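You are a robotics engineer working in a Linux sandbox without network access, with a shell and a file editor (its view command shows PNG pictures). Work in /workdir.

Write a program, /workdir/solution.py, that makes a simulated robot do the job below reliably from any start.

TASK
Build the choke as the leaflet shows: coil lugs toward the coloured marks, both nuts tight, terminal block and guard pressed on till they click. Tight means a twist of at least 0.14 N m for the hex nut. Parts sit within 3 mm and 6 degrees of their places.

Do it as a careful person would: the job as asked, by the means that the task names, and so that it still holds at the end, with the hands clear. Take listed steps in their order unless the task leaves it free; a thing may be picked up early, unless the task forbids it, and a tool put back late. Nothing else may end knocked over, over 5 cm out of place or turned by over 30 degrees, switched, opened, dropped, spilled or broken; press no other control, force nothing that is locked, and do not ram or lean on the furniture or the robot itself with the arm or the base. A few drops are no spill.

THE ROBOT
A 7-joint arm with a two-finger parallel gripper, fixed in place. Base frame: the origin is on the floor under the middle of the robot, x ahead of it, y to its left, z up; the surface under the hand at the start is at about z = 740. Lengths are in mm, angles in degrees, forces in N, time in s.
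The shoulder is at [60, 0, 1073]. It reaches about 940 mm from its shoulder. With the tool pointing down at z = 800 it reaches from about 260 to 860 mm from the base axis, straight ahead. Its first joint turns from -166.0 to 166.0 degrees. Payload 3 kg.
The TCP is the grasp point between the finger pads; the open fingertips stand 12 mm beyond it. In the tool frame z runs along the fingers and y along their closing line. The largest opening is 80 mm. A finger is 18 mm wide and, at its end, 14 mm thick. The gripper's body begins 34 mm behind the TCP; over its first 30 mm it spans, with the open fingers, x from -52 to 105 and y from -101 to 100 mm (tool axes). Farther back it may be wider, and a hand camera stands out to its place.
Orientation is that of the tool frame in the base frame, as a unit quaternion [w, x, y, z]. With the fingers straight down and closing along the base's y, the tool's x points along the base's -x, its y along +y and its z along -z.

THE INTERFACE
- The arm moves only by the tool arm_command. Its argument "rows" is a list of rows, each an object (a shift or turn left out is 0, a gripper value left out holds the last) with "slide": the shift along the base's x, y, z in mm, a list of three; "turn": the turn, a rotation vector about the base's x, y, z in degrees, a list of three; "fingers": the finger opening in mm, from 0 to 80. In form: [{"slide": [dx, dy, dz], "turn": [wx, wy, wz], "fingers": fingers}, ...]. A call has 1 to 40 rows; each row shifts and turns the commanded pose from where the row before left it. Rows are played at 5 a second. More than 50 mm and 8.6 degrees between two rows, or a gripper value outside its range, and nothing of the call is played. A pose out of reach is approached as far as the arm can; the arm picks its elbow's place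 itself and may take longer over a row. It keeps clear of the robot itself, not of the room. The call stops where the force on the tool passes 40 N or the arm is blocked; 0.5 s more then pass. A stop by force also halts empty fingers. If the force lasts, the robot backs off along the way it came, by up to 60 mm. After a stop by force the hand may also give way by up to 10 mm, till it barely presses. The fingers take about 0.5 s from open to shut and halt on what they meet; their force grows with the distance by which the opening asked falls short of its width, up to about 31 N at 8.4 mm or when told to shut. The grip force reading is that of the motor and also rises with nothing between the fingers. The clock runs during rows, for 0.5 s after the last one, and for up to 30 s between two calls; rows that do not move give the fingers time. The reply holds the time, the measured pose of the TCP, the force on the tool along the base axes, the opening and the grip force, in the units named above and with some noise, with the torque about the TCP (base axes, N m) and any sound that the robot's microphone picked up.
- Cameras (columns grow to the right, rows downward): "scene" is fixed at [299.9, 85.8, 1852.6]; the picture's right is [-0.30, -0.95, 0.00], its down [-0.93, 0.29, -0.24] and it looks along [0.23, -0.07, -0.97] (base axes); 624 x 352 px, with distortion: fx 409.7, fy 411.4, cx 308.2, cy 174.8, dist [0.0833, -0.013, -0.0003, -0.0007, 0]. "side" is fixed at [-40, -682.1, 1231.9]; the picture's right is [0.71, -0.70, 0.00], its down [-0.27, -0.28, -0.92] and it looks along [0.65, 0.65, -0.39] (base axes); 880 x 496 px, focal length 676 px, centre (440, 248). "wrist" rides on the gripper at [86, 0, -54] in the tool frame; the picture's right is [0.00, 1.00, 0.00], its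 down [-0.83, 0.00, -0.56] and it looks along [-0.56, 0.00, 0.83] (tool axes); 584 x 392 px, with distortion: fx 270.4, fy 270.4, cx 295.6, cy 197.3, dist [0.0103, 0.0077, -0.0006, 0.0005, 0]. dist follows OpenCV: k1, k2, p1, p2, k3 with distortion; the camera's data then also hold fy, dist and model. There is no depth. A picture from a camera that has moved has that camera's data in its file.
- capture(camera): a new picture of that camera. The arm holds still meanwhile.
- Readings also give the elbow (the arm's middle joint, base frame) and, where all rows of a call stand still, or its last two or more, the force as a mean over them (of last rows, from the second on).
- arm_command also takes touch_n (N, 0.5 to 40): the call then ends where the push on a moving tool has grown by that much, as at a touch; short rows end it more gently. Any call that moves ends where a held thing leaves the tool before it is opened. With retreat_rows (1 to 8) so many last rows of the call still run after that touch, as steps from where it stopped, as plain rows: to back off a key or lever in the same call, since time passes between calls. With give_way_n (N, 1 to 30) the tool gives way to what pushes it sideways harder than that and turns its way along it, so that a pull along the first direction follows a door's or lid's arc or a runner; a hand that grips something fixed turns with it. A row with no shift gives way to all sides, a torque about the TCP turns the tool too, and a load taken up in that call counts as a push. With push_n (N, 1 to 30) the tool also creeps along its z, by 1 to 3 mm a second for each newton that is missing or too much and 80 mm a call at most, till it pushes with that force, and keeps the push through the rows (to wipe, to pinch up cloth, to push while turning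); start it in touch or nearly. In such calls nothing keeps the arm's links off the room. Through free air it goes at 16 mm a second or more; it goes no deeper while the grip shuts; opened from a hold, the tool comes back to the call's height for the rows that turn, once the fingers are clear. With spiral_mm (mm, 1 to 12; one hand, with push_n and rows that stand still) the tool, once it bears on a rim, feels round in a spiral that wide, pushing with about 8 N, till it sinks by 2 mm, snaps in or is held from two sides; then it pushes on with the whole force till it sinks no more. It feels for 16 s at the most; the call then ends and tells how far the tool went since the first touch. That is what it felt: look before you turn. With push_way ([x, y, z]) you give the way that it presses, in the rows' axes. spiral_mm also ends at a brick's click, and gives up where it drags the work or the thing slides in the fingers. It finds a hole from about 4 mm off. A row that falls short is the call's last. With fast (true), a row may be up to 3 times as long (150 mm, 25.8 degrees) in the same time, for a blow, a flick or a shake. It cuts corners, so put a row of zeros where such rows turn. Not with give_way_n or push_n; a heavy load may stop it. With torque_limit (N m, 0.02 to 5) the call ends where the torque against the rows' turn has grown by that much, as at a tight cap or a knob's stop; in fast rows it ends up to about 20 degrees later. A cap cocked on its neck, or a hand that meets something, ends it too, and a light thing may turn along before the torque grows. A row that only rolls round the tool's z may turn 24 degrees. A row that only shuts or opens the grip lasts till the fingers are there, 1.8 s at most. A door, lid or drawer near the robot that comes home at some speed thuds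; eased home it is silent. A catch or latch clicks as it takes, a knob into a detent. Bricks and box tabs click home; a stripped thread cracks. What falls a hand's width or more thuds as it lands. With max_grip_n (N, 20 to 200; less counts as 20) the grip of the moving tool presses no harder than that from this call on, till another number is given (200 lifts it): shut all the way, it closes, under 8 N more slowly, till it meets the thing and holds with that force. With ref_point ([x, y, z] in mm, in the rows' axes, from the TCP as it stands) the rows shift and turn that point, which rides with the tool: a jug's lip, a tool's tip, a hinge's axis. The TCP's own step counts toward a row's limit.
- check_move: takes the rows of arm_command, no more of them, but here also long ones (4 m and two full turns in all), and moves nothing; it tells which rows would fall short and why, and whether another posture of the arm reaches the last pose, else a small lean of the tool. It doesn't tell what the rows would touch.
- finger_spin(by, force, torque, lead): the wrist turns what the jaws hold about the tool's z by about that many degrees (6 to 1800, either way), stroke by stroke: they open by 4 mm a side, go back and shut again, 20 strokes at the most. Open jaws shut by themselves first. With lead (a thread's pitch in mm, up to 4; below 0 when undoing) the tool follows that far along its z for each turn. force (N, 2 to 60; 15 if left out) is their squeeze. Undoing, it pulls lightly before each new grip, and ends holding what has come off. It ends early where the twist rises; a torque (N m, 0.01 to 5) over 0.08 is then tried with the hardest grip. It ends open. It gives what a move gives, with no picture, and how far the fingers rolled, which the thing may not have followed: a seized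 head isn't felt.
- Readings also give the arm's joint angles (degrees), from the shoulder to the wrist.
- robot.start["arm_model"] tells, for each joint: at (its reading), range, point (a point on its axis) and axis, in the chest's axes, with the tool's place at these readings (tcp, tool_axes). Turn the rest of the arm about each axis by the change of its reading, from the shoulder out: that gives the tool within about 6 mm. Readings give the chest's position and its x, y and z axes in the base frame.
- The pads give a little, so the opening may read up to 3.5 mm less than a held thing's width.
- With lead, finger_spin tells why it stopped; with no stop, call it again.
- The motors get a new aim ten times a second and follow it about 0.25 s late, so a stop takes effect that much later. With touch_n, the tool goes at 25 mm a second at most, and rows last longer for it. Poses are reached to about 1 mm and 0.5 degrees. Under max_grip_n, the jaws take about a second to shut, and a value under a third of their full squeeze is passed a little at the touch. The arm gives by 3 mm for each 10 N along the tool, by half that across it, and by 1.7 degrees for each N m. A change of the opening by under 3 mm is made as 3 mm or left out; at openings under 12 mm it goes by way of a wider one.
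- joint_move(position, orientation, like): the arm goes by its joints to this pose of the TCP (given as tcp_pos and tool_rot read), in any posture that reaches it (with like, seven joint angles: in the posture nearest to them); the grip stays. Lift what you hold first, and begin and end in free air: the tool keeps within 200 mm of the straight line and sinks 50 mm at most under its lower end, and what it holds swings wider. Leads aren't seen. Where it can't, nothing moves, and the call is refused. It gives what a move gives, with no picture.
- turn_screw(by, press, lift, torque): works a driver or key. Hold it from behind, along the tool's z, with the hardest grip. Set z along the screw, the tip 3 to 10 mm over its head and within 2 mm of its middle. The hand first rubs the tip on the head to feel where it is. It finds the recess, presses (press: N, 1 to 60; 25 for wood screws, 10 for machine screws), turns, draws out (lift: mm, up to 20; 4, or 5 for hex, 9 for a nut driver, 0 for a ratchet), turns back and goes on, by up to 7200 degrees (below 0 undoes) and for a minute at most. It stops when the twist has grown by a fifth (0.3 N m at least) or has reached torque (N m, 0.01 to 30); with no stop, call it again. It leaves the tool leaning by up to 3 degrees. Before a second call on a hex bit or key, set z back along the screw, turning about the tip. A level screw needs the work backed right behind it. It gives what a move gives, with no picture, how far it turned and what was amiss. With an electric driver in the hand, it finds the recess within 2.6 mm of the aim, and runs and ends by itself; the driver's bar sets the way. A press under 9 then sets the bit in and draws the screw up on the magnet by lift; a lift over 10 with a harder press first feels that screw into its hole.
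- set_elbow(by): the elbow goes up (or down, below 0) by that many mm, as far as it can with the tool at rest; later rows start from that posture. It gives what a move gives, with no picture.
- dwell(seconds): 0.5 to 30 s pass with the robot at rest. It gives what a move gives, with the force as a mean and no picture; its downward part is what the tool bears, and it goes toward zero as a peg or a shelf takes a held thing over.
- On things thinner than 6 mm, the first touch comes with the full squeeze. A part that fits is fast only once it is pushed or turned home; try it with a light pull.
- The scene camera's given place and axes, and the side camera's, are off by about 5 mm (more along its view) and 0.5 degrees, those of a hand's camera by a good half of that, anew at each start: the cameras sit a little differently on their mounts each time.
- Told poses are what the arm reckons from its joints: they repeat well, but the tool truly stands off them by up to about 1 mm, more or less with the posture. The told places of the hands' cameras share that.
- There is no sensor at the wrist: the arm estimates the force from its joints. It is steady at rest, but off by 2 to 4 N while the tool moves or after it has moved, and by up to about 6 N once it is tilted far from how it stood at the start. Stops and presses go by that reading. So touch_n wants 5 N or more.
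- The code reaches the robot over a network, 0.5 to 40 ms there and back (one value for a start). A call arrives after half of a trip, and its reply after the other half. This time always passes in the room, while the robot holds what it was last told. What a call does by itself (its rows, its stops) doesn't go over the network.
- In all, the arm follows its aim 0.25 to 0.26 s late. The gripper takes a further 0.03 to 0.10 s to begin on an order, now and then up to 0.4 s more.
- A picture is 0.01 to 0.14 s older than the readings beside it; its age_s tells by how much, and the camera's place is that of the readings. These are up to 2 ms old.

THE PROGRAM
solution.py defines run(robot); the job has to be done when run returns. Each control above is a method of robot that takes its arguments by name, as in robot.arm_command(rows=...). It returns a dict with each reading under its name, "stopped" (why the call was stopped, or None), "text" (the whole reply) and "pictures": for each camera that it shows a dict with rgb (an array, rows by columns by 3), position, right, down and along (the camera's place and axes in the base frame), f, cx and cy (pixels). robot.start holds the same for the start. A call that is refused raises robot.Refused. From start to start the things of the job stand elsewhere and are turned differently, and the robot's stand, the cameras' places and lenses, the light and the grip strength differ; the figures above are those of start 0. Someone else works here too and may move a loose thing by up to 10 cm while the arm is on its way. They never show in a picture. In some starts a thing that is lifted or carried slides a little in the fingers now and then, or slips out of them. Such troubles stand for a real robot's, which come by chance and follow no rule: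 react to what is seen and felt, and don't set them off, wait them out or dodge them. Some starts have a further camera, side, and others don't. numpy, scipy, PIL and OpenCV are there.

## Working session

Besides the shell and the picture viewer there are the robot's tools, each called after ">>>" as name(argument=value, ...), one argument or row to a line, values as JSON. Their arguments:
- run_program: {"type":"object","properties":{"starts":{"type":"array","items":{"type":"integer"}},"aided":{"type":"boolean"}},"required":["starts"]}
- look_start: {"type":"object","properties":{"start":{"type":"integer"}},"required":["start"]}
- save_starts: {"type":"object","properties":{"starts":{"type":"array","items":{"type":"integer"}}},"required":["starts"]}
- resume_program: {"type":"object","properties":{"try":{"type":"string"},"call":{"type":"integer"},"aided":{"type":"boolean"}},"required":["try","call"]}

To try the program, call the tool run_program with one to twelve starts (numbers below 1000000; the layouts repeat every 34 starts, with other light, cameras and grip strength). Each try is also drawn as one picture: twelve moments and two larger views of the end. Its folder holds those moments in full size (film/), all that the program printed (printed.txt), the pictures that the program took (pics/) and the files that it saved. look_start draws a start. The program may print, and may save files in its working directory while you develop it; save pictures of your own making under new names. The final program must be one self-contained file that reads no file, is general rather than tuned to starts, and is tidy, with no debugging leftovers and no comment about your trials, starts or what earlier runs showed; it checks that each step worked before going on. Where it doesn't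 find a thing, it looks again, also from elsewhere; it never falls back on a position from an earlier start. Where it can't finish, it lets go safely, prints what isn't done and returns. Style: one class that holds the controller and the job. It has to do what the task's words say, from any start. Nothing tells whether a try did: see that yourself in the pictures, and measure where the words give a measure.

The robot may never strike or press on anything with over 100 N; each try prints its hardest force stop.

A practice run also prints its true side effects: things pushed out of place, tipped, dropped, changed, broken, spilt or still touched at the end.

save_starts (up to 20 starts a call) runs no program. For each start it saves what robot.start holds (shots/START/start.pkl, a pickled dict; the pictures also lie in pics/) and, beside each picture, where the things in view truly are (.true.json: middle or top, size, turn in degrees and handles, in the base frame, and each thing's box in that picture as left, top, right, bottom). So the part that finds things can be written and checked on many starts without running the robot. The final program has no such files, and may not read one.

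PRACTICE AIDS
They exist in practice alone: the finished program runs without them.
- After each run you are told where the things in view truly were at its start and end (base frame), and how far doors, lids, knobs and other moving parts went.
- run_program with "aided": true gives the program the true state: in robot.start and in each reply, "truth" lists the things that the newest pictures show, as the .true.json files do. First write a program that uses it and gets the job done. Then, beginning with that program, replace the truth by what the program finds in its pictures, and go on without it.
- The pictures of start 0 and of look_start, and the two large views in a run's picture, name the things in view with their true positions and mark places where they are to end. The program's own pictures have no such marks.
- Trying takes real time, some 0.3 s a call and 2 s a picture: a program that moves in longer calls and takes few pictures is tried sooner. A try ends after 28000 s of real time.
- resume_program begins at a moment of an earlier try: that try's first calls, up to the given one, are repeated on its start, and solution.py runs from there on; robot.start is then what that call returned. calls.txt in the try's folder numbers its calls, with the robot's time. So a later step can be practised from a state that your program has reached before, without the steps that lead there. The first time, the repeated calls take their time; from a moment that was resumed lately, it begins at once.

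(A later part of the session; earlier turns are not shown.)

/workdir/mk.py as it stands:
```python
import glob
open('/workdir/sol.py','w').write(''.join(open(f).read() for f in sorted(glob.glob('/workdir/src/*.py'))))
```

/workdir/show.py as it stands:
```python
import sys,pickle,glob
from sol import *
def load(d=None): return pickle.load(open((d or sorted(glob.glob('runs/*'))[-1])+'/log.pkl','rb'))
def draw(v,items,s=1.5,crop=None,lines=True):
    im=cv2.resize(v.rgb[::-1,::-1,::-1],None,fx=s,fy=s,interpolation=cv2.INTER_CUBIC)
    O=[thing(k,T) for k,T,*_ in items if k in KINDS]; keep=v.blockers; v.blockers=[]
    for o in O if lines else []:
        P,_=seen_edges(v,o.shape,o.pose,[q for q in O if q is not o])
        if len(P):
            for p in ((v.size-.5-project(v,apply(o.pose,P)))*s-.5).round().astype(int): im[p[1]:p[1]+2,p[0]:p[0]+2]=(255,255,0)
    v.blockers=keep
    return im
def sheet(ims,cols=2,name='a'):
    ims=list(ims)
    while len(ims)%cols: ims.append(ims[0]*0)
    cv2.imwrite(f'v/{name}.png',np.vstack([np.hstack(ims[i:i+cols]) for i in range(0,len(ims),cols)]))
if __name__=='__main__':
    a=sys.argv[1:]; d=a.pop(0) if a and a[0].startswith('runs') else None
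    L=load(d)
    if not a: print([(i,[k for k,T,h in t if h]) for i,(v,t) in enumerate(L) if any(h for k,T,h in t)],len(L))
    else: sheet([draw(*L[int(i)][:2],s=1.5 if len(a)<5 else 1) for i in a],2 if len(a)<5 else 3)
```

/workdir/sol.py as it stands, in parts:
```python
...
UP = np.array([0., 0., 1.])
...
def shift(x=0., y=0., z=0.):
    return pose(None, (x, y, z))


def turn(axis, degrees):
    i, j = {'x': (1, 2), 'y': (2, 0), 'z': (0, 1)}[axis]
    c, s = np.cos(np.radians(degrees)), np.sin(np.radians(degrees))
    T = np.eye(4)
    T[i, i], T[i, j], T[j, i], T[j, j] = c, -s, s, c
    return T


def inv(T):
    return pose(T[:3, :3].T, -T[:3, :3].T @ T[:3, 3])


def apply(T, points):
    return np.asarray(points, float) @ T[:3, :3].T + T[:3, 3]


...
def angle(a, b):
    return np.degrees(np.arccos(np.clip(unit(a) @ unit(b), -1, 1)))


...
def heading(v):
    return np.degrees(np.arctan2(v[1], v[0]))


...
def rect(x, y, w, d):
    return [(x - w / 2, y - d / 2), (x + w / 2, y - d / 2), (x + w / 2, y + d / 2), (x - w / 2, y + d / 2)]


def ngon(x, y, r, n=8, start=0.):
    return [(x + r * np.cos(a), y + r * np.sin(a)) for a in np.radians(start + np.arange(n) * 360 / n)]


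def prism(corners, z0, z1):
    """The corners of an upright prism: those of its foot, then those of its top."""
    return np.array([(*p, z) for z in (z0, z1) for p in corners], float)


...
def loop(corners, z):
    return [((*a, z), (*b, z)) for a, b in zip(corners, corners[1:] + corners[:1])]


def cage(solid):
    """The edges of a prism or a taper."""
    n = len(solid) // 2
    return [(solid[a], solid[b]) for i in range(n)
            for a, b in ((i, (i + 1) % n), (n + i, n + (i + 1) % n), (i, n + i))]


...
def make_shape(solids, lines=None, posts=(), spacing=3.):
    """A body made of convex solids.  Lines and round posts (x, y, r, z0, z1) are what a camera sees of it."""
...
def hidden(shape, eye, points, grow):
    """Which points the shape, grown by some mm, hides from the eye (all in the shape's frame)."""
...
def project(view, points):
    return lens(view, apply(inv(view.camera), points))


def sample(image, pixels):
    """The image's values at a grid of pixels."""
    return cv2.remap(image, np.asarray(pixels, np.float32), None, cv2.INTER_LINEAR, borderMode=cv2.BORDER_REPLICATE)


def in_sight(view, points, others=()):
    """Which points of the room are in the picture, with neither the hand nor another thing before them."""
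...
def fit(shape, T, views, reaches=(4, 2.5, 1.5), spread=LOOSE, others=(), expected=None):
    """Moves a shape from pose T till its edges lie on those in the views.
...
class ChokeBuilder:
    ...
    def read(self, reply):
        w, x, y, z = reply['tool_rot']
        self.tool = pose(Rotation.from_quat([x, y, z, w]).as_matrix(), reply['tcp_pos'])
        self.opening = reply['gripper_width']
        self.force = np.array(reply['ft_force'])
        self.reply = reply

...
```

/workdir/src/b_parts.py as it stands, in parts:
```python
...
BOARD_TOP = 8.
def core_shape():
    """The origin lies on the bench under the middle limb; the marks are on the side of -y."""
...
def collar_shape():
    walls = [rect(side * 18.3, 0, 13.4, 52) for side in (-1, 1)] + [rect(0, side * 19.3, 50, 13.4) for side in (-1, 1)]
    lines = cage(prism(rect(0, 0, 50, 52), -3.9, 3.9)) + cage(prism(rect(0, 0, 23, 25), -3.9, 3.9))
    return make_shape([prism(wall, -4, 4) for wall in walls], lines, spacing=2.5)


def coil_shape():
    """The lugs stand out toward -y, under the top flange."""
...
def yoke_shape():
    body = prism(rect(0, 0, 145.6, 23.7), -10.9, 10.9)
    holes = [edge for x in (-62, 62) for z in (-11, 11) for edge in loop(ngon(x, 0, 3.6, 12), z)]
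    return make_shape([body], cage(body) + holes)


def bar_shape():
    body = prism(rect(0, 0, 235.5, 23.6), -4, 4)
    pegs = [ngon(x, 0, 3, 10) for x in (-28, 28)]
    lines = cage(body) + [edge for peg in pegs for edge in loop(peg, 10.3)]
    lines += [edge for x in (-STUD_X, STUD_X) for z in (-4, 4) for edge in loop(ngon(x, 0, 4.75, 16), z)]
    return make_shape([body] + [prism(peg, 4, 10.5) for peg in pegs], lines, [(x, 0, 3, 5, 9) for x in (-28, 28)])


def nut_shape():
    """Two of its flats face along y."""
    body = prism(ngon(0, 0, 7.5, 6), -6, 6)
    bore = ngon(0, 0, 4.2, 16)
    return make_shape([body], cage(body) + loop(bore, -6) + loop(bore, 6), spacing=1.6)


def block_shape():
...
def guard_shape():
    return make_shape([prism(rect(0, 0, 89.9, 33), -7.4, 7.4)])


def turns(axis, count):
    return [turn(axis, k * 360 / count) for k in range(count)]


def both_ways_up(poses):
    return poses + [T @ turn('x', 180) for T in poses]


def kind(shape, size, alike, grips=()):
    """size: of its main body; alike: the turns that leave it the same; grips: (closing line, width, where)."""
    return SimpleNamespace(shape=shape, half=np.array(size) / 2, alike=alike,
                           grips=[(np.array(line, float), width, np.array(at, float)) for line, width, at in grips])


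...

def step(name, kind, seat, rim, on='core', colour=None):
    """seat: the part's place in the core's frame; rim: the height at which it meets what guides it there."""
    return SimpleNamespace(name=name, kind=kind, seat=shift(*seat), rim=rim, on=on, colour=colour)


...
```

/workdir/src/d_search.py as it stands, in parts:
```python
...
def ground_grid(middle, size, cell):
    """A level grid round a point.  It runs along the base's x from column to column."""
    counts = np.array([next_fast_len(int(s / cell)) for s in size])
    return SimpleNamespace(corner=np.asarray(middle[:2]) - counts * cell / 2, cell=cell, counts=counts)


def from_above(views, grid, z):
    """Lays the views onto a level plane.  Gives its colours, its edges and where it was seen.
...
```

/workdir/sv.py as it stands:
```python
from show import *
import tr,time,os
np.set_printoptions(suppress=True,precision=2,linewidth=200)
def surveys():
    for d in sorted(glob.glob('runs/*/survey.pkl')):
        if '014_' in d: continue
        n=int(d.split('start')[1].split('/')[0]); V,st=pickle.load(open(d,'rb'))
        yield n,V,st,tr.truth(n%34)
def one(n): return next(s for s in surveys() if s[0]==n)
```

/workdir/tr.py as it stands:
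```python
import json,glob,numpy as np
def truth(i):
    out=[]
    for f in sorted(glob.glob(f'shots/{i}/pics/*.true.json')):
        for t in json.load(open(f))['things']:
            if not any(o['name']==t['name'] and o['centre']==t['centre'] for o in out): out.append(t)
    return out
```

View /workdir/v/a.png

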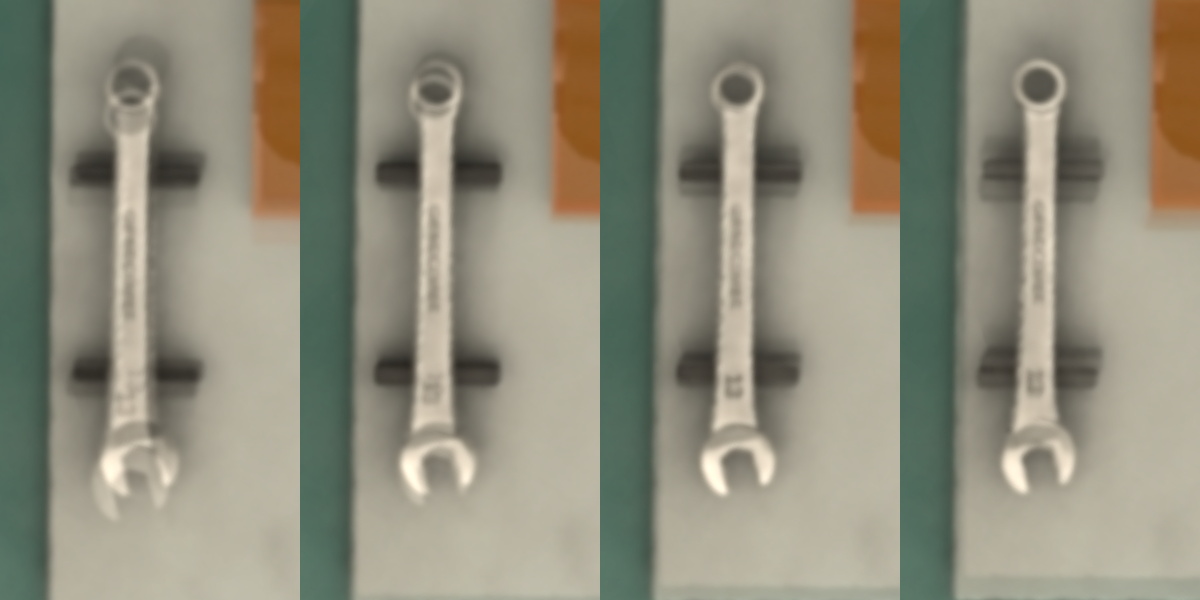

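View /workdir/v/b.png

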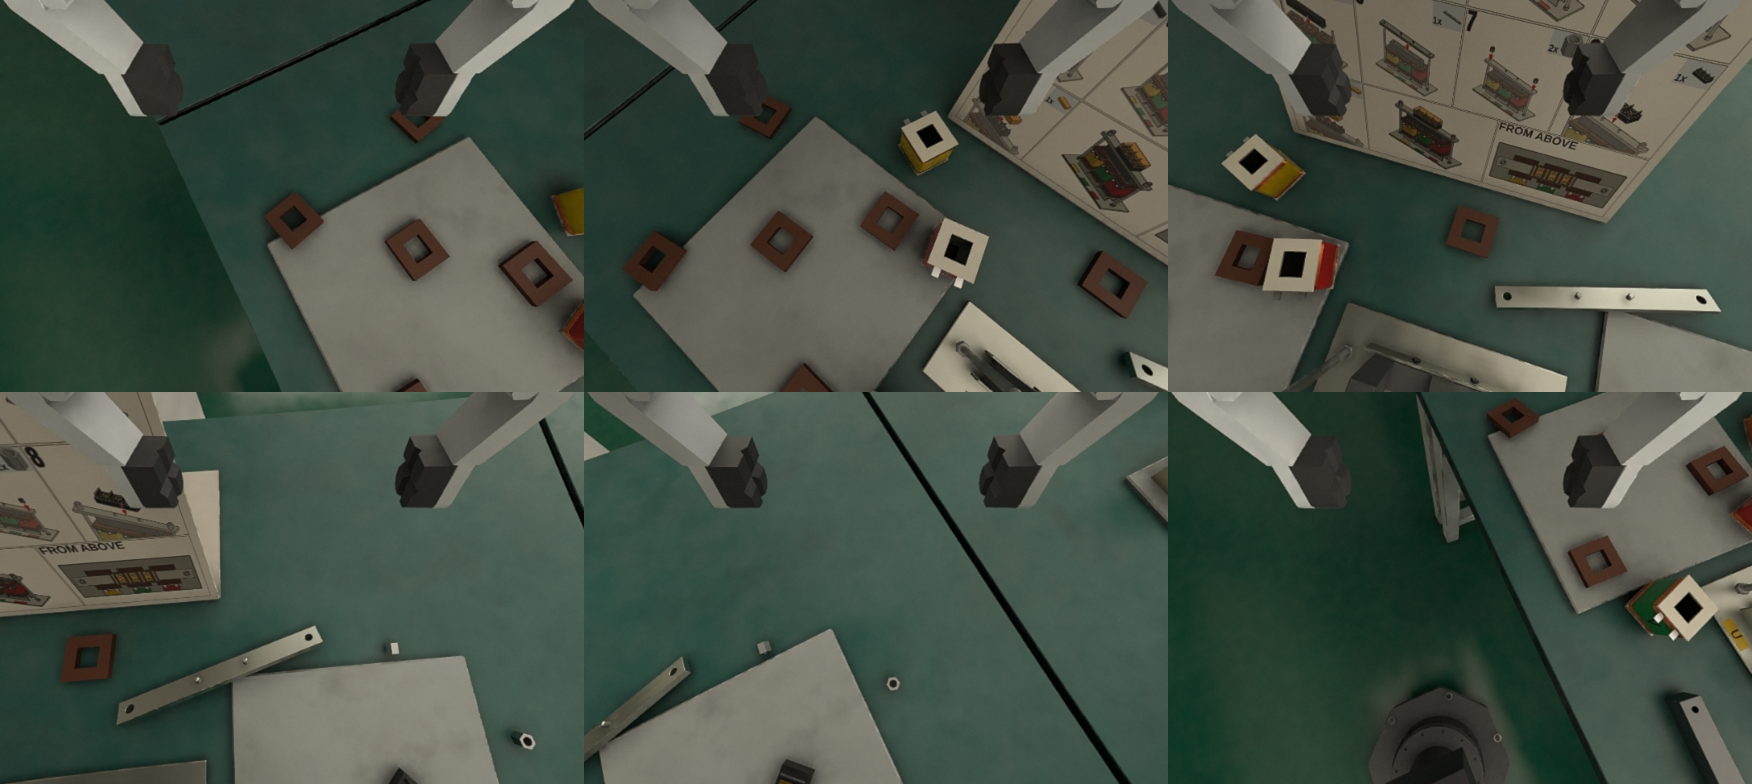

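```bash
cd /workdir
python3 - <<'E'
import re
s=open('src/b_parts.py').read()
s=s.replace('''def turns(axis, count):''','''def board_shape(length):
    return make_shape([prism(rect(0, 0, length, 270), 0, BOARD_TOP)], loop(rect(0, 0, length, 270), BOARD_TOP), spacing=8.)


def spanner_shape():
    """The spanner on its two rests."""
    shank, ring = rect(0, 0, 125, 12), ngon(73, 0, 10.5, 12)
    rests = [prism(rect(x, 0, 8, 50), 0, 16) for x in (-40, 40)]
    solids = [prism(shank, 16, 22), prism(ring, 14, 25), prism(ngon(-77, 0, 16), 14, 24)]
    return make_shape(rests + solids, [e for rest in rests for e in cage(rest)] + loop(shank, 21)[::2] + loop(ring, 23))


def leaflet_shape():
    """The leaflet leans back, toward +y, from the line of its foot."""
    sheet = apply(turn('x', -20), prism(rect(0, 2, 420, 4), 0, 297)) + 3 * UP
    foot = prism(rect(0, 90, 420, 180), 0, 4)
    return make_shape([sheet, foot], [(sheet[a], sheet[b]) for a, b in ((0, 1), (0, 4), (1, 5))], spacing=8.)


def turns(axis, count):''')
a=s.index("def kind(shape"); b=s.index("def step(name")
s=s[:a]+'''def kind(shape, size, alike, grips=(), count=1, lies=()):
    """size: of its main body; alike: the turns that leave it the same; grips: (closing line, width, where);
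    lies: the turns, other than upright, in which it can lie still."""
    return SimpleNamespace(shape=shape, half=np.array(size) / 2, alike=alike, count=count,
                           lies=[np.eye(4)] + [turn(*lie) for lie in lies],
                           grips=[(np.array(line, float), width, np.array(at, float)) for line, width, at in grips])


X, Y, Z, MIDDLE = (1, 0, 0), (0, 1, 0), (0, 0, 1), (0, 0, 0)
NUT_GRIPS = [(T[:3, axis], width, MIDDLE) for axis, width in ((1, 13), (0, 15)) for T in turns('z', 6)[:3]]
ON_SIDE, UPSIDE_DOWN = ('x', 90), ('x', 180)
KINDS = {
    'core': kind(core_shape(), (250, 90, 0), [np.eye(4)]),
    'long board': kind(board_shape(330), (330, 270, 0), turns('z', 2)),
    'short board': kind(board_shape(300), (300, 270, 0), turns('z', 2)),
    'leaflet': kind(leaflet_shape(), (420, 180, 0), [np.eye(4)]),
    'spanner': kind(spanner_shape(), (172, 50, 0), [np.eye(4)]),
    'bar': kind(bar_shape(), (236, 24, 8), turns('z', 2), [(Y, 24, MIDDLE)], lies=[ON_SIDE, UPSIDE_DOWN]),
    'yoke': kind(yoke_shape(), (146, 24, 22), both_ways_up(turns('z', 2)), [(Y, 24, MIDDLE), (Z, 22, MIDDLE)],
                 lies=[ON_SIDE]),
    'coil': kind(coil_shape(), (48, 50, 46), [np.eye(4)], [(Y, 59, (0, -4.5, 17)), (X, 48, (0, 0, 14))], 3,
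                 [ON_SIDE, UPSIDE_DOWN, ('x', -90), ('y', 90), ('y', -90)]),
    'collar': kind(collar_shape(), (50, 52, 8), both_ways_up(turns('z', 2)), [(Y, 52, MIDDLE), (X, 50, MIDDLE)], 6),
    'guard': kind(guard_shape(), (90, 33, 15), turns('z', 2), [(Y, 33, MIDDLE)], lies=[ON_SIDE]),
    'block': kind(block_shape(), (90, 32, 14), turns('z', 2), [(Y, 32, MIDDLE)], lies=[ON_SIDE, UPSIDE_DOWN]),
    'nut': kind(nut_shape(), (14, 14, 12), both_ways_up(turns('z', 6)), NUT_GRIPS, 2, [ON_SIDE]),
}


'''+s[b:]
open('src/b_parts.py','w').write(s)
E
cat >> src/d_search.py <<'E'


def top_edges(shape, lie):
    """The level edges that stand out most from above, for a shape that lies so: their points, directions and height."""
    seen = ~hidden(shape, apply(inv(lie), 1e4 * UP), shape.points, -.3)
    points, directions = apply(lie, shape.points[seen]), apply(lie, shape.directions[seen])
    z = np.where(np.abs(directions[:, 2]) < .3, points[:, 2], -1e3)
    level = max(z[z > -1e3], key=lambda h: (np.abs(z - h) < 2.5).sum() * (100 + h))
    keep = np.abs(z - level) < 6
    return points[keep, :2] @ (1, 1j), directions[keep, :2] @ (1, 1j), level


def likely_places(plan, points, directions, full_turn):
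    """Slides and turns a pattern of edges over a plan.  Gives (score, x, y, heading), the best first."""
    cell, (width, height) = plan.grid.cell, plan.grid.counts
    spectrum = fft2(plan.edges)
    best, best_turn = np.zeros((height, width), np.float32), np.zeros((height, width), np.float32)
    for a in np.linspace(0, full_turn, int(np.radians(full_turn) * np.abs(points).max() / cell / 2.5) + 2, False):
        spin = np.exp(1j * np.radians(a))
        pattern = np.zeros((height, width), np.complex64)
        cells = points * spin / cell
        np.add.at(pattern, (np.round(cells.imag).astype(int) % height, np.round(cells.real).astype(int) % width),
                  -(directions * spin) ** 2 / len(points))
        score = ifft2(spectrum * fft2(pattern).conj()).real
        best_turn[score > best] = a
        best = np.maximum(best, score)
    rows, columns = np.nonzero((best > .12) & (best >= cv2.dilate(best, np.ones((9, 9)))))
    return sorted(zip(best[rows, columns], *(plan.grid.corner + cell * np.c_[columns, rows]).T, best_turn[rows, columns]),
                  reverse=True)
E
python3 mk.py; cat > t1.py <<'E'
from sv import *
OFF={'core':shift(z=-68),'coil':shift(y=4.5),'bar':shift(z=-3.5),'block':shift(z=-5.5),'nut':turn('z',30)}
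for n,V,st,T in surveys():
    if n in (4,13): continue
    c=[t for t in T if 'core' in t['name']][0]['centre']
    g=ground_grid(c,(1300,1300),2); plans={}
    t0=time.time(); print('start',n)
    for k,spec in KINDS.items():
        for li,lie in enumerate(spec.lies[:2 if k in('nut','yoke') else 1]):
            P,D,level=top_edges(spec.shape,lie)
            h=level-apply(lie,spec.shape.corners)[:,2].min()+(4 if spec.grips else 8 if k=='spanner' else 0)
            h=8*round(h/8)
            if h not in plans: plans[h]=from_above(V,g,740+h)
            full=360/sum(1 for S in spec.alike if (lie@S@inv(lie))[2,2]>.9)
            t1=time.time(); C=likely_places(plans[h],P,D,full)
            tt=[t for t in T if t['name'].split()[-1]==k]
            print(f'  {k:12s}{li} h{h} {time.time()-t1:.1f}s',' '.join(f"{s:.2f}"+('*' if any(np.hypot(t['centre'][0]-x,t['centre'][1]-y)<14 for t in tt) else '') for s,x,y,a in C[:12 if spec.count>1 else 5]))
    print(time.time()-t0)
    if n>=int(sys.argv[1]): break
E
python3 t1.py 22
```

```text
start 1
  core        0 h8 0.8s 0.69* 0.49 0.42 0.41 0.41
  long board  0 h8 0.7s 0.74 0.58 0.56 0.50 0.44
  short board 0 h8 0.7s 0.81 0.60 0.55 0.49 0.48
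  leaflet     0 h0 1.3s 0.95 0.94 0.86 0.81 0.79
  spanner     0 h32 0.6s 0.74 0.71 0.69 0.67 0.65
  bar         0 h16 0.4s 0.81* 0.55 0.54 0.54 0.50
  yoke        0 h24 0.2s 0.71* 0.59 0.56 0.54 0.54
  yoke        1 h24 0.3s 0.77* 0.69 0.67 0.63 0.62
  coil        0 h48 0.3s 0.80* 0.70* 0.63* 0.55 0.48 0.46 0.39 0.38 0.33 0.32 0.31 0.29
  collar      0 h8 0.1s 0.82* 0.80* 0.78* 0.77* 0.75* 0.73* 0.67 0.61 0.48 0.39 0.37 0.37
  guard       0 h16 0.2s 0.81* 0.59 0.58 0.57 0.54
  block       0 h16 0.2s 0.68* 0.49 0.47 0.36 0.31
  nut         0 h16 0.0s 0.74* 0.72 0.63* 0.63 0.63 0.62 0.62 0.62 0.61 0.60 0.59 0.58
  nut         1 h16 0.0s 0.60 0.58 0.57 0.57 0.55 0.53* 0.53 0.53 0.51 0.50 0.50 0.49
7.488895416259766
start 14
  core        0 h8 0.9s 0.63* 0.44 0.44 0.42 0.42
  long board  0 h8 0.7s 0.77 0.56 0.53 0.51 0.50
  short board 0 h8 0.7s 0.70 0.63 0.62 0.57 0.52
  leaflet     0 h0 1.3s 0.97 0.97 0.89 0.89 0.87
  spanner     0 h32 0.6s 0.74 0.74 0.74 0.74 0.68
  bar         0 h16 0.4s 0.73* 0.58 0.44 0.44 0.43
  yoke        0 h24 0.2s 0.78* 0.65 0.47 0.44 0.43
  yoke        1 h24 0.2s 0.83* 0.70 0.59 0.54 0.52
  coil        0 h48 0.2s 0.77* 0.73* 0.66* 0.49 0.46 0.42 0.40 0.34 0.33 0.32 0.30 0.29
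  collar      0 h8 0.1s 0.82* 0.80* 0.78* 0.75* 0.70* 0.68* 0.56 0.39 0.39 0.37 0.36 0.35
  guard       0 h16 0.2s 0.73* 0.66 0.62 0.61 0.57
  block       0 h16 0.1s 0.69* 0.53 0.49 0.34 0.33
  nut         0 h16 0.0s 0.84 0.77 0.69 0.69 0.68* 0.66 0.62 0.61 0.60 0.58 0.58* 0.58
  nut         1 h16 0.0s 0.67 0.65 0.63 0.63 0.60 0.59 0.59 0.59 0.57 0.56 0.56 0.55
7.180298328399658
start 22
  core        0 h8 0.7s 0.76* 0.53 0.47 0.45 0.42
  long board  0 h8 0.6s 0.73 0.54 0.48 0.47 0.47
  short board 0 h8 0.6s 0.72 0.66 0.59 0.46 0.45
  leaflet     0 h0 1.1s 0.94 0.90 0.90 0.89 0.89
  spanner     0 h32 0.5s 0.74 0.74 0.74 0.67 0.66
  bar         0 h16 0.4s 0.78* 0.49 0.46 0.45 0.45
  yoke        0 h24 0.2s 0.68 0.66* 0.53 0.47 0.47
  yoke        1 h24 0.2s 0.84* 0.80 0.60 0.59 0.58
  coil        0 h48 0.2s 0.73* 0.69* 0.66* 0.49 0.46 0.41 0.37 0.35 0.32 0.30 0.29 0.29
  collar      0 h8 0.1s 0.82* 0.79* 0.79 0.74* 0.69* 0.67 0.66* 0.59* 0.42 0.37 0.36 0.34
  guard       0 h16 0.2s 0.82 0.71* 0.56 0.55 0.54
  block       0 h16 0.1s 0.70* 0.57 0.50 0.36 0.36
  nut         0 h16 0.0s 0.84 0.78 0.66* 0.58 0.57* 0.52 0.52 0.48 0.46 0.45 0.45 0.45
  nut         1 h16 0.0s 0.66* 0.56 0.56 0.55 0.55 0.54 0.53 0.53 0.53 0.52 0.52 0.51
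6.554480075836182
```

```bash
cd /workdir && python3 - <<'E'
s=open('src/b_parts.py').read()
s=s.replace("""    foot = prism(rect(0, 90, 420, 180), 0, 4)
    return make_shape([sheet, foot], [(sheet[a], sheet[b]) for a, b in ((0, 1), (0, 4), (1, 5))], spacing=8.)""","""    foot = rect(0, 90, 420, 180)
    return make_shape([sheet, prism(foot, 0, 3)], loop(foot, 3) + [(sheet[0], sheet[4]), (sheet[1], sheet[5])], spacing=8.)""")
open('src/b_parts.py','w').write(s)
E
python3 mk.py; cat > t1.py <<'E'
from sv import *
def tint(views,shape,T,pts):
    out=[]
    for v in views:
        eye=apply(inv(T),v.camera[:3,3]); P=apply(T,pts)
        s=~hidden(shape,eye,pts,-.3)&in_sight(v,P)
        if s.any(): out.append(sample(v.rgb,project(v,P[s])[None])[0])
    return np.median(np.concatenate(out),0) if out else np.zeros(3)
def nearest(V,p,k=3):
    return sorted([v for v in V if in_sight(v,p+np.array([[0,0,0],[25,0,0],[-25,0,0],[0,25,0],[0,-25,0]])).any()],key=lambda v:np.linalg.norm(v.camera[:3,3]-p))[:k]
for n,V,st,T in surveys():
    if n in (4,13): continue
    c=[t for t in T if 'core' in t['name']][0]['centre']
    g=ground_grid(c,(1300,1300),2); plans={}
    t0=time.time(); print('start',n); items=[]
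    for k,spec in KINDS.items():
        if k not in sys.argv[2].split(','): continue
        for li,lie in enumerate(spec.lies[:2 if k in('nut','yoke') else 1]):
            P,D,level=top_edges(spec.shape,lie); low=apply(lie,spec.shape.corners)[:,2].min()
            base=(4 if spec.grips else 8 if k=='spanner' else 0)
            h=8*round((level-low+base)/8)
            if h not in plans: plans[h]=from_above(V,g,740+h)
            full=360/sum(1 for S in spec.alike if (lie@S@inv(lie))[2,2]>.9)
            C=likely_places(plans[h],P,D,full)
            tt=[t for t in T if t['name'].split()[-1]==k]
            for s,x,y,a in C[:spec.count+2]:
                P0=shift(x,y,740+base-low)@turn('z',a)@lie
                W=nearest(V,P0[:3,3],3 if spec.grips else 10)
                t1=time.time(); P1,sh=fit(spec.shape,P0,W,(6,4,2.5,1.5),spread=(10,10,5,10,10,10) if spec.grips else (30,30,1,.1,.1,10))
                up=lie[2,:3]; top=spec.shape.points*.8; top=top-up*(top@up)[:,None]+up*level
                print(f'  {k:12s}{li} {s:.2f} {sh:.2f}','*' if any(np.hypot(t['centre'][0]-P1[0,3],t['centre'][1]-P1[1,3])<9 for t in tt) else ' ',P1[:3,3],round(heading(P1[:3,0])),round(angle(P1[:3,:3]@up,UP)),len(W),tint(W,spec.shape,P1,top),f'{time.time()-t1:.2f}s')
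    if n>=int(sys.argv[1]): break
E
python3 t1.py 26 "long board,short board,leaflet,spanner"
```

```text
start 1
  long board  0 0.74 0.61   [  53.29 -653.26  734.58] 131 0 6 [138. 135. 130.] 0.02s
  long board  0 0.58 0.52   [ 524.86 -220.21  734.42] 135 0 5 [110. 107. 103.] 0.02s
  long board  0 0.56 0.64   [ 503.4  -198.73  734.33] 135 0 4 [109. 106. 102.] 0.02s
  short board 0 0.81 0.74   [ 514.08 -209.39  734.26] 135 0 4 [111. 108. 105.] 0.02s
  short board 0 0.60 0.49   [  63.16 -664.56  735.56] 131 0 6 [135. 131. 127.] 0.02s
  short board 0 0.55 0.45   [  43.21 -641.93  734.78] 131 0 6 [136. 134. 129.] 0.02s
  leaflet     0 0.51 0.25   [ 451.51 -634.56  740.55] 45 0 5 [64. 80. 75.] 0.02s
  leaflet     0 0.51 0.27   [-148.47 -871.79  740.22] -45 0 1 [ 83. 103.  96.] 0.00s
  leaflet     0 0.50 0.22   [ 163.24 -266.61  739.94] -135 0 3 [62. 80. 73.] 0.01s
  spanner     0 0.74 0.31   [ -21.76 -946.54  747.95] 135 0 1 [ 89. 106. 100.] 0.01s
  spanner     0 0.71 0.13   [-239.82 -749.76  744.82] 137 0 2 [ 80. 100.  94.] 0.01s
  spanner     0 0.69 0.14   [-224.69 -765.82  743.9 ] 137 0 2 [ 82. 102.  96.] 0.01s
start 14
  long board  0 0.77 0.64   [ 470.39 -366.05  734.98] 2 0 6 [156. 153. 144.] 0.02s
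  long board  0 0.56 0.36   [420.31 468.48 740.75] 2 0 2 [40. 65. 59.] 0.01s
  long board  0 0.53 0.41   [479.85 201.77 735.25] 2 0 4 [114. 110. 103.] 0.01s
  short board 0 0.70 0.54   [464.71 201.24 735.  ] 2 0 4 [118.5 116.  108. ] 0.01s
  short board 0 0.63 0.59   [ 485.33 -365.47  735.03] 2 0 6 [153.5 150.  141. ] 0.02s
  short board 0 0.62 0.57   [ 454.19 -366.7   734.88] 2 0 6 [155. 152. 144.] 0.02s
  leaflet     0 0.47 0.46   [732.93 -24.46 739.76] -82 0 5 [103. 101.  89.] 0.02s
  leaflet     0 0.47 0.13   [ 465.27 -724.64  737.75] 0 0 2 [ 91.  115.  105.5] 0.01s
  leaflet     0 0.47 0.34   [911.87  -3.31 738.6 ] 98 0 3 [117. 108.  91.] 0.01s
  spanner     0 0.74 0.23   [ 321.78 -705.09  745.22] -179 0 2 [ 92. 116. 106.] 0.01s
  spanner     0 0.74 0.25   [ 342.86 -705.35  744.49] -179 0 2 [ 95. 118. 108.] 0.01s
  spanner     0 0.74 0.26   [ 667.09 -690.57  747.97] 0 0 2 [102.  123.  112.5] 0.01s
start 22
  long board  0 0.73 0.57   [693.49 134.85 736.04] 33 0 6 [140. 133. 125.] 0.02s
  long board  0 0.54 0.49   [221.49 551.29 736.56] 45 0 4 [103.  98.  92.] 0.01s
  long board  0 0.48 0.48   [243.18 572.86 736.39] 45 0 4 [102.  98.  92.] 0.01s
  short board 0 0.72 0.51   [681.19 126.56 736.36] 33 0 6 [141. 135. 127.] 0.02s
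  short board 0 0.66 0.64   [232.46 562.16 735.97] 45 0 4 [105. 100.  94.] 0.01s
  short board 0 0.59 0.38   [704.89 142.08 736.44] 33 0 6 [139. 132. 124.] 0.02s
  leaflet     0 0.51 0.45   [  7.45 781.4  740.42] -135 0 2 [37.5 58.  53. ] 0.01s
  leaflet     0 0.50 0.37   [136.51 655.06 741.78] 45 0 3 [56. 62. 46.] 0.01s
  leaflet     0 0.46 0.30   [562.85 212.27 740.73] 31 0 6 [73. 87. 79.] 0.02s
  spanner     0 0.74 0.12   [974.46   3.51 746.04] 48 0 3 [ 92. 105.  97.] 0.01s
  spanner     0 0.74 0.23   [937.87 -32.58 748.15] -135 0 3 [ 89. 105.  96.] 0.01s
  spanner     0 0.74 0.22   [953.28 -17.58 747.75] -135 0 3 [ 89. 104.  95.] 0.01s
start 25
  long board  0 0.80 0.68   [564.01 129.64 734.77] 45 0 4 [150. 147. 139.] 0.02s
  long board  0 0.57 0.51   [204.5  551.25 734.79] 49 0 6 [124. 122. 114.] 0.02s
  long board  0 0.53 0.64   [549.32 115.08 734.58] 44 0 3 [146. 142. 134.] 0.01s
  short board 0 0.74 0.66   [214.04 562.56 734.8 ] 49 0 5 [130.  128.  119.5] 0.02s
  short board 0 0.66 0.56   [574.07 139.69 734.99] 45 0 4 [147. 144. 136.] 0.01s
  short board 0 0.64 0.58   [553.16 118.91 734.66] 45 0 4 [153.  150.  141.5] 0.01s
  leaflet     0 0.52 0.23   [714.16  10.87 742.92] -132 0 3 [ 95.5 115.5 104.5] 0.01s
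  leaflet     0 0.52 0.67   [784.13 554.01 740.12] 130 0 3 [106.5  99.   83.5] 0.01s
  leaflet     0 0.51 0.49   [ 844.55 -110.62  740.  ] 47 0 1 [ 91.5 118.  108. ] 0.00s
  spanner     0 0.75 0.29   [873.79 -36.19 747.99] 44 0 1 [ 97. 119. 109.] 0.01s
  spanner     0 0.74 0.29   [862.48 -47.27 748.01] 44 0 1 [ 95. 119. 108.] 0.01s
  spanner     0 0.74 0.27   [814.93 -93.94 747.98] -136 0 2 [ 93. 119. 108.] 0.01s
start 26
  long board  0 0.85 0.66   [ 576.67 -308.2   736.15] 177 0 6 [152. 149. 133.] 0.02s
  long board  0 0.56 0.44   [571.28 356.36 737.14] 173 0 3 [114. 111.  97.] 0.01s
  long board  0 0.52 0.41   [ 606.96 -309.78  736.36] 177 0 6 [151. 148. 132.] 0.02s
  short board 0 0.75 0.50   [585.78 354.02 736.72] 173 0 4 [115. 112.  99.] 0.02s
  short board 0 0.73 0.54   [ 592.04 -308.99  736.27] 177 0 6 [149. 146. 130.] 0.02s
  short board 0 0.71 0.53   [ 561.54 -307.39  736.02] 177 0 6 [147. 144. 129.] 0.02s
  leaflet     0 0.61 0.60   [ 560.18 -622.94  740.07] -3 0 2 [ 79. 104.  89.] 0.01s
  leaflet     0 0.60 0.47   [ 566.8  -443.06  740.47] 177 0 5 [114. 124. 109.] 0.02s
  leaflet     0 0.55 0.62   [ 529.8  -621.3   740.07] -3 0 2 [ 80.5 107.   92. ] 0.01s
  spanner     0 0.74 0.14   [ 430.19 -604.52  745.15] 180 0 3 [ 82. 105.  90.] 0.01s
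  spanner     0 0.72 0.11   [ 453.91 -604.9   747.46] 178 0 3 [ 82. 105.  90.] 0.01s
  spanner     0 0.72 0.44   [ 445.78 -298.58  741.47] 86 0 3 [141. 137. 122.] 0.01s
```

```bash
cd /workdir && python3 t1.py 32 "bar,yoke,coil,collar,guard,block,nut" > v/o.txt; for k in bar yoke guard block; do grep "^  $k" v/o.txt | grep '\*' ; done; echo; grep "^  coil" v/o.txt | grep '\*' | awk 'NR%3==0';  grep "^  collar" v/o.txt | grep '\*' | awk 'NR%4==0'; grep "^  nut" v/o.txt | grep '\*'
```

```text
  bar         0 0.81 0.69 * [ -45.87 -746.55  746.71] 138 15 3 [195. 189. 177.] 0.02s
  bar         0 0.73 0.60 * [ 689.63 -380.41  745.08] 165 4 3 [234. 227. 208.] 0.02s
  bar         0 0.78 0.80 * [847.49 164.52 750.37] 110 1 2 [225. 214. 194.] 0.01s
  bar         0 0.81 0.59 * [779.06 101.76 743.85] 47 2 3 [238. 234. 217.] 0.02s
  bar         0 0.83 0.60 * [ 690.81 -285.08  749.32] 111 2 3 [205. 199. 173.] 0.02s
  bar         0 0.80 0.57 * [678.23  13.94 746.51] 106 7 3 [109. 107.  93.] 0.02s
  bar         0 0.77 0.75 * [ 685.79 -261.93  754.16] 24 4 3 [253. 254. 254.] 0.02s
  bar         0 0.79 0.72 * [791.86 165.5  745.6 ] 146 3 3 [203. 202. 184.] 0.02s
  bar         0 0.85 0.81 * [ 618.81 -298.    755.73] 9 0 3 [210. 209. 194.] 0.02s
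  yoke        0 0.71 0.72 * [ 372.39 -624.79  746.36] 55 1 3 [94. 91. 90.] 0.01s
  yoke        1 0.77 0.48 * [ 373.71 -625.01  747.09] 55 11 3 [94. 91. 90.] 0.01s
  yoke        0 0.78 0.55 * [ 643.96 -224.93  749.69] 79 11 3 [114.5 111.  106.5] 0.02s
  yoke        1 0.83 0.48 * [ 647.13 -225.42  748.55] 80 6 3 [116.  111.5 107.5] 0.01s
  yoke        0 0.66 0.48 * [600.75 269.66 750.64] 32 0 3 [111. 107. 102.] 0.01s
  yoke        1 0.84 0.80 * [599.83 270.15 752.15] 32 0 3 [124. 118. 113.] 0.01s
  yoke        0 0.66 0.79 * [465.42 143.   751.66] 144 1 3 [134.  130.  124.5] 0.01s
  yoke        0 0.62 0.64 * [ 531.4  -247.54  757.49] 89 0 3 [143. 139. 127.] 0.01s
  yoke        0 0.77 0.64 * [406.65 117.15 752.45] 84 0 3 [69.  67.  61.5] 0.02s
  yoke        1 0.79 0.46 * [407.2  116.8  754.29] 84 3 3 [68. 66. 61.] 0.02s
  yoke        0 0.74 0.50 * [ 525.01 -408.56  753.61] 12 2 3 [184. 180. 188.] 0.01s
  yoke        1 0.92 0.52 * [ 525.21 -409.02  754.25] 12 6 3 [181.  179.5 186.5] 0.02s
  yoke        0 0.76 0.53 * [ 701.87 -123.03  750.2 ] 6 1 3 [134. 134. 129.] 0.01s
  yoke        1 0.81 0.41 * [ 704.57 -126.36  746.84] 6 8 3 [132. 133. 127.] 0.01s
  guard       0 0.81 0.74 * [ 111.57 -632.97  751.39] 133 1 3 [114.   73.   47.5] 0.01s
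  guard       0 0.73 0.59 * [ 574.54 -253.87  753.64] 79 2 3 [136.   97.5  72. ] 0.01s
  guard       0 0.71 0.75 * [731.22 103.88 754.28] 63 1 3 [134.  92.  66.] 0.01s
  guard       0 0.67 0.68 * [274.78 260.98 740.96] 95 1 3 [113.  86.  63.] 0.01s
  guard       0 0.77 0.69 * [455.29 -15.52 743.93] 119 1 3 [88. 57. 23.] 0.01s
  guard       0 0.77 0.62 * [440.52 -57.96 758.21] 89 2 3 [106.  60.  21.] 0.01s
  guard       0 0.75 0.75 * [ 483.07 -277.23  757.05] 8 1 3 [187. 130.  93.] 0.01s
  guard       0 0.75 0.57 * [640.75 178.11 752.66] 123 1 3 [120.  87.  63.] 0.01s
  guard       0 0.71 0.60 * [ 411.73 -403.54  755.8 ] 139 6 3 [112.  87.  65.] 0.01s
  block       0 0.68 0.48 * [ 143.79 -407.56  743.94] 110 2 3 [68. 61. 47.] 0.02s
  block       0 0.69 0.51 * [ 392.21 -561.97  745.49] 168 2 3 [89. 75. 53.] 0.02s
  block       0 0.70 0.64 * [650.35 190.36 753.38] 123 1 3 [67. 55. 42.] 0.02s
  block       0 0.61 0.56 * [660.5  280.64 750.54] 135 19 3 [46.5 40.  29. ] 0.02s
  block       0 0.65 0.55 * [ 596.16 -254.75  753.12] 78 1 3 [73.  64.  45.5] 0.02s
  block       0 0.58 0.59 * [ 525.79 -145.32  757.92] 135 1 3 [53. 48. 33.] 0.02s
  block       0 0.70 0.64 * [663.62  67.03 750.21] 74 1 3 [69. 64. 58.] 0.02s
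  block       0 0.63 0.51 * [614.33 123.51 752.9 ] 126 0 3 [56. 50. 38.] 0.02s
  block       0 0.72 0.47 * [385.25  68.56 748.54] 106 1 3 [41. 38. 32.] 0.02s

  coil        0 0.63 0.66 * [ 597.78 -400.53  758.46] -41 3 3 [164. 153. 136.] 0.01s
  coil        0 0.69 0.79 * [322.82 804.61 762.12] -147 0 2 [163. 148. 128.] 0.01s
  coil        0 0.65 0.84 * [ 75.69 713.06 758.95] 127 2 3 [176. 165. 144.] 0.01s
  coil        0 0.71 0.59 * [692.46 256.9  769.25] -151 3 3 [182. 169. 141.] 0.01s
  coil        0 0.70 0.70 * [377.47 517.35 771.01] 176 10 3 [206.5 194.  184. ] 0.01s
  coil        0 0.70 0.61 * [403.73 192.65 764.55] -121 1 3 [179. 173. 152.] 0.01s
  coil        0 0.68 0.43 * [301.11 289.32 770.34] 22 8 3 [158. 152. 135.] 0.01s
  collar      0 0.77 0.54 * [ 741.48 -161.94  738.71] 146 2 3 [58. 34. 25.] 0.01s
  collar      0 0.80 0.67 * [364.42 244.66 745.81] 39 1 2 [69. 51. 39.] 0.01s
  collar      0 0.68 0.50 * [292.47  79.16 742.69] 120 5 2 [72. 45. 33.] 0.01s
  collar      0 0.69 0.42 * [ 67.06 513.84 752.08] 34 10 3 [62. 38. 27.] 0.01s
  collar      0 0.78 0.68 * [277.93 454.8  746.24] 94 1 3 [74. 47. 36.] 0.01s
  collar      0 0.75 0.61 * [200.62 372.42 744.93] 148 13 3 [70. 44. 32.] 0.01s
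  collar      0 0.78 0.72 * [439.37 334.06 751.  ] 118 1 2 [71.  43.5 29. ] 0.01s
  collar      0 0.78 0.51 * [710.3  169.73 747.38] -2 1 3 [64. 40. 29.] 0.01s
  collar      0 0.84 0.72 * [402.05  -1.12 745.2 ] 61 0 3 [110.   80.   69.5] 0.01s
  collar      0 0.66 0.76 * [487.16 326.81 754.39] 32 0 3 [106.  70.  60.] 0.01s
  collar      0 0.72 0.66 * [223.95 559.14 750.53] 66 0 3 [64. 42. 32.] 0.01s
  collar      0 0.83 0.53 * [353.73 182.39 748.47] 78 2 3 [66. 49. 39.] 0.01s
  collar      0 0.64 0.54 * [476.8  244.2  752.17] 148 2 3 [70. 48. 38.] 0.01s
  nut         0 0.74 0.60 * [  33.45 -469.42  748.67] 45 2 3 [167. 162. 159.] 0.01s
  nut         0 0.63 0.60 * [  11.68 -670.    749.45] 16 1 3 [168. 163. 161.] 0.01s
  nut         0 0.66 0.45 * [477.24 167.28 747.2 ] 16 6 3 [118.  117.5 111. ] 0.01s
  nut         1 0.66 0.61 * [476.   167.   746.42] 26 6 3 [123.5 120.  113.5] 0.01s
  nut         0 0.71 0.80 * [540.26  73.95 748.67] 25 2 2 [216. 210. 203.] 0.01s
  nut         0 0.68 0.77 * [563.69 126.18 749.36] 13 1 3 [211.5 206.5 199.5] 0.01s
  nut         1 0.53 0.55 * [539.61  73.46 748.51] 7 2 2 [191.5 186.5 179. ] 0.01s
  nut         0 0.66 0.63 * [ 860.97 -301.12  744.41] 4 4 2 [173. 174. 160.] 0.01s
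  nut         0 0.77 0.58 * [ 582.55 -298.37  750.65] 7 2 3 [119. 116. 106.] 0.01s
  nut         0 0.65 0.38 * [ 687.9  -183.31  751.49] 11 8 3 [110.5 113.  102. ] 0.01s
  nut         1 0.78 0.57 * [ 686.68 -183.71  750.14] 87 8 3 [122. 120. 110.] 0.01s
  nut         0 0.81 0.67 * [340.53 -63.03 747.81] 24 1 3 [138. 136. 140.] 0.01s
  nut         0 0.68 0.47 * [413.65  -9.97 748.65] 35 14 3 [80. 83. 80.] 0.01s
```

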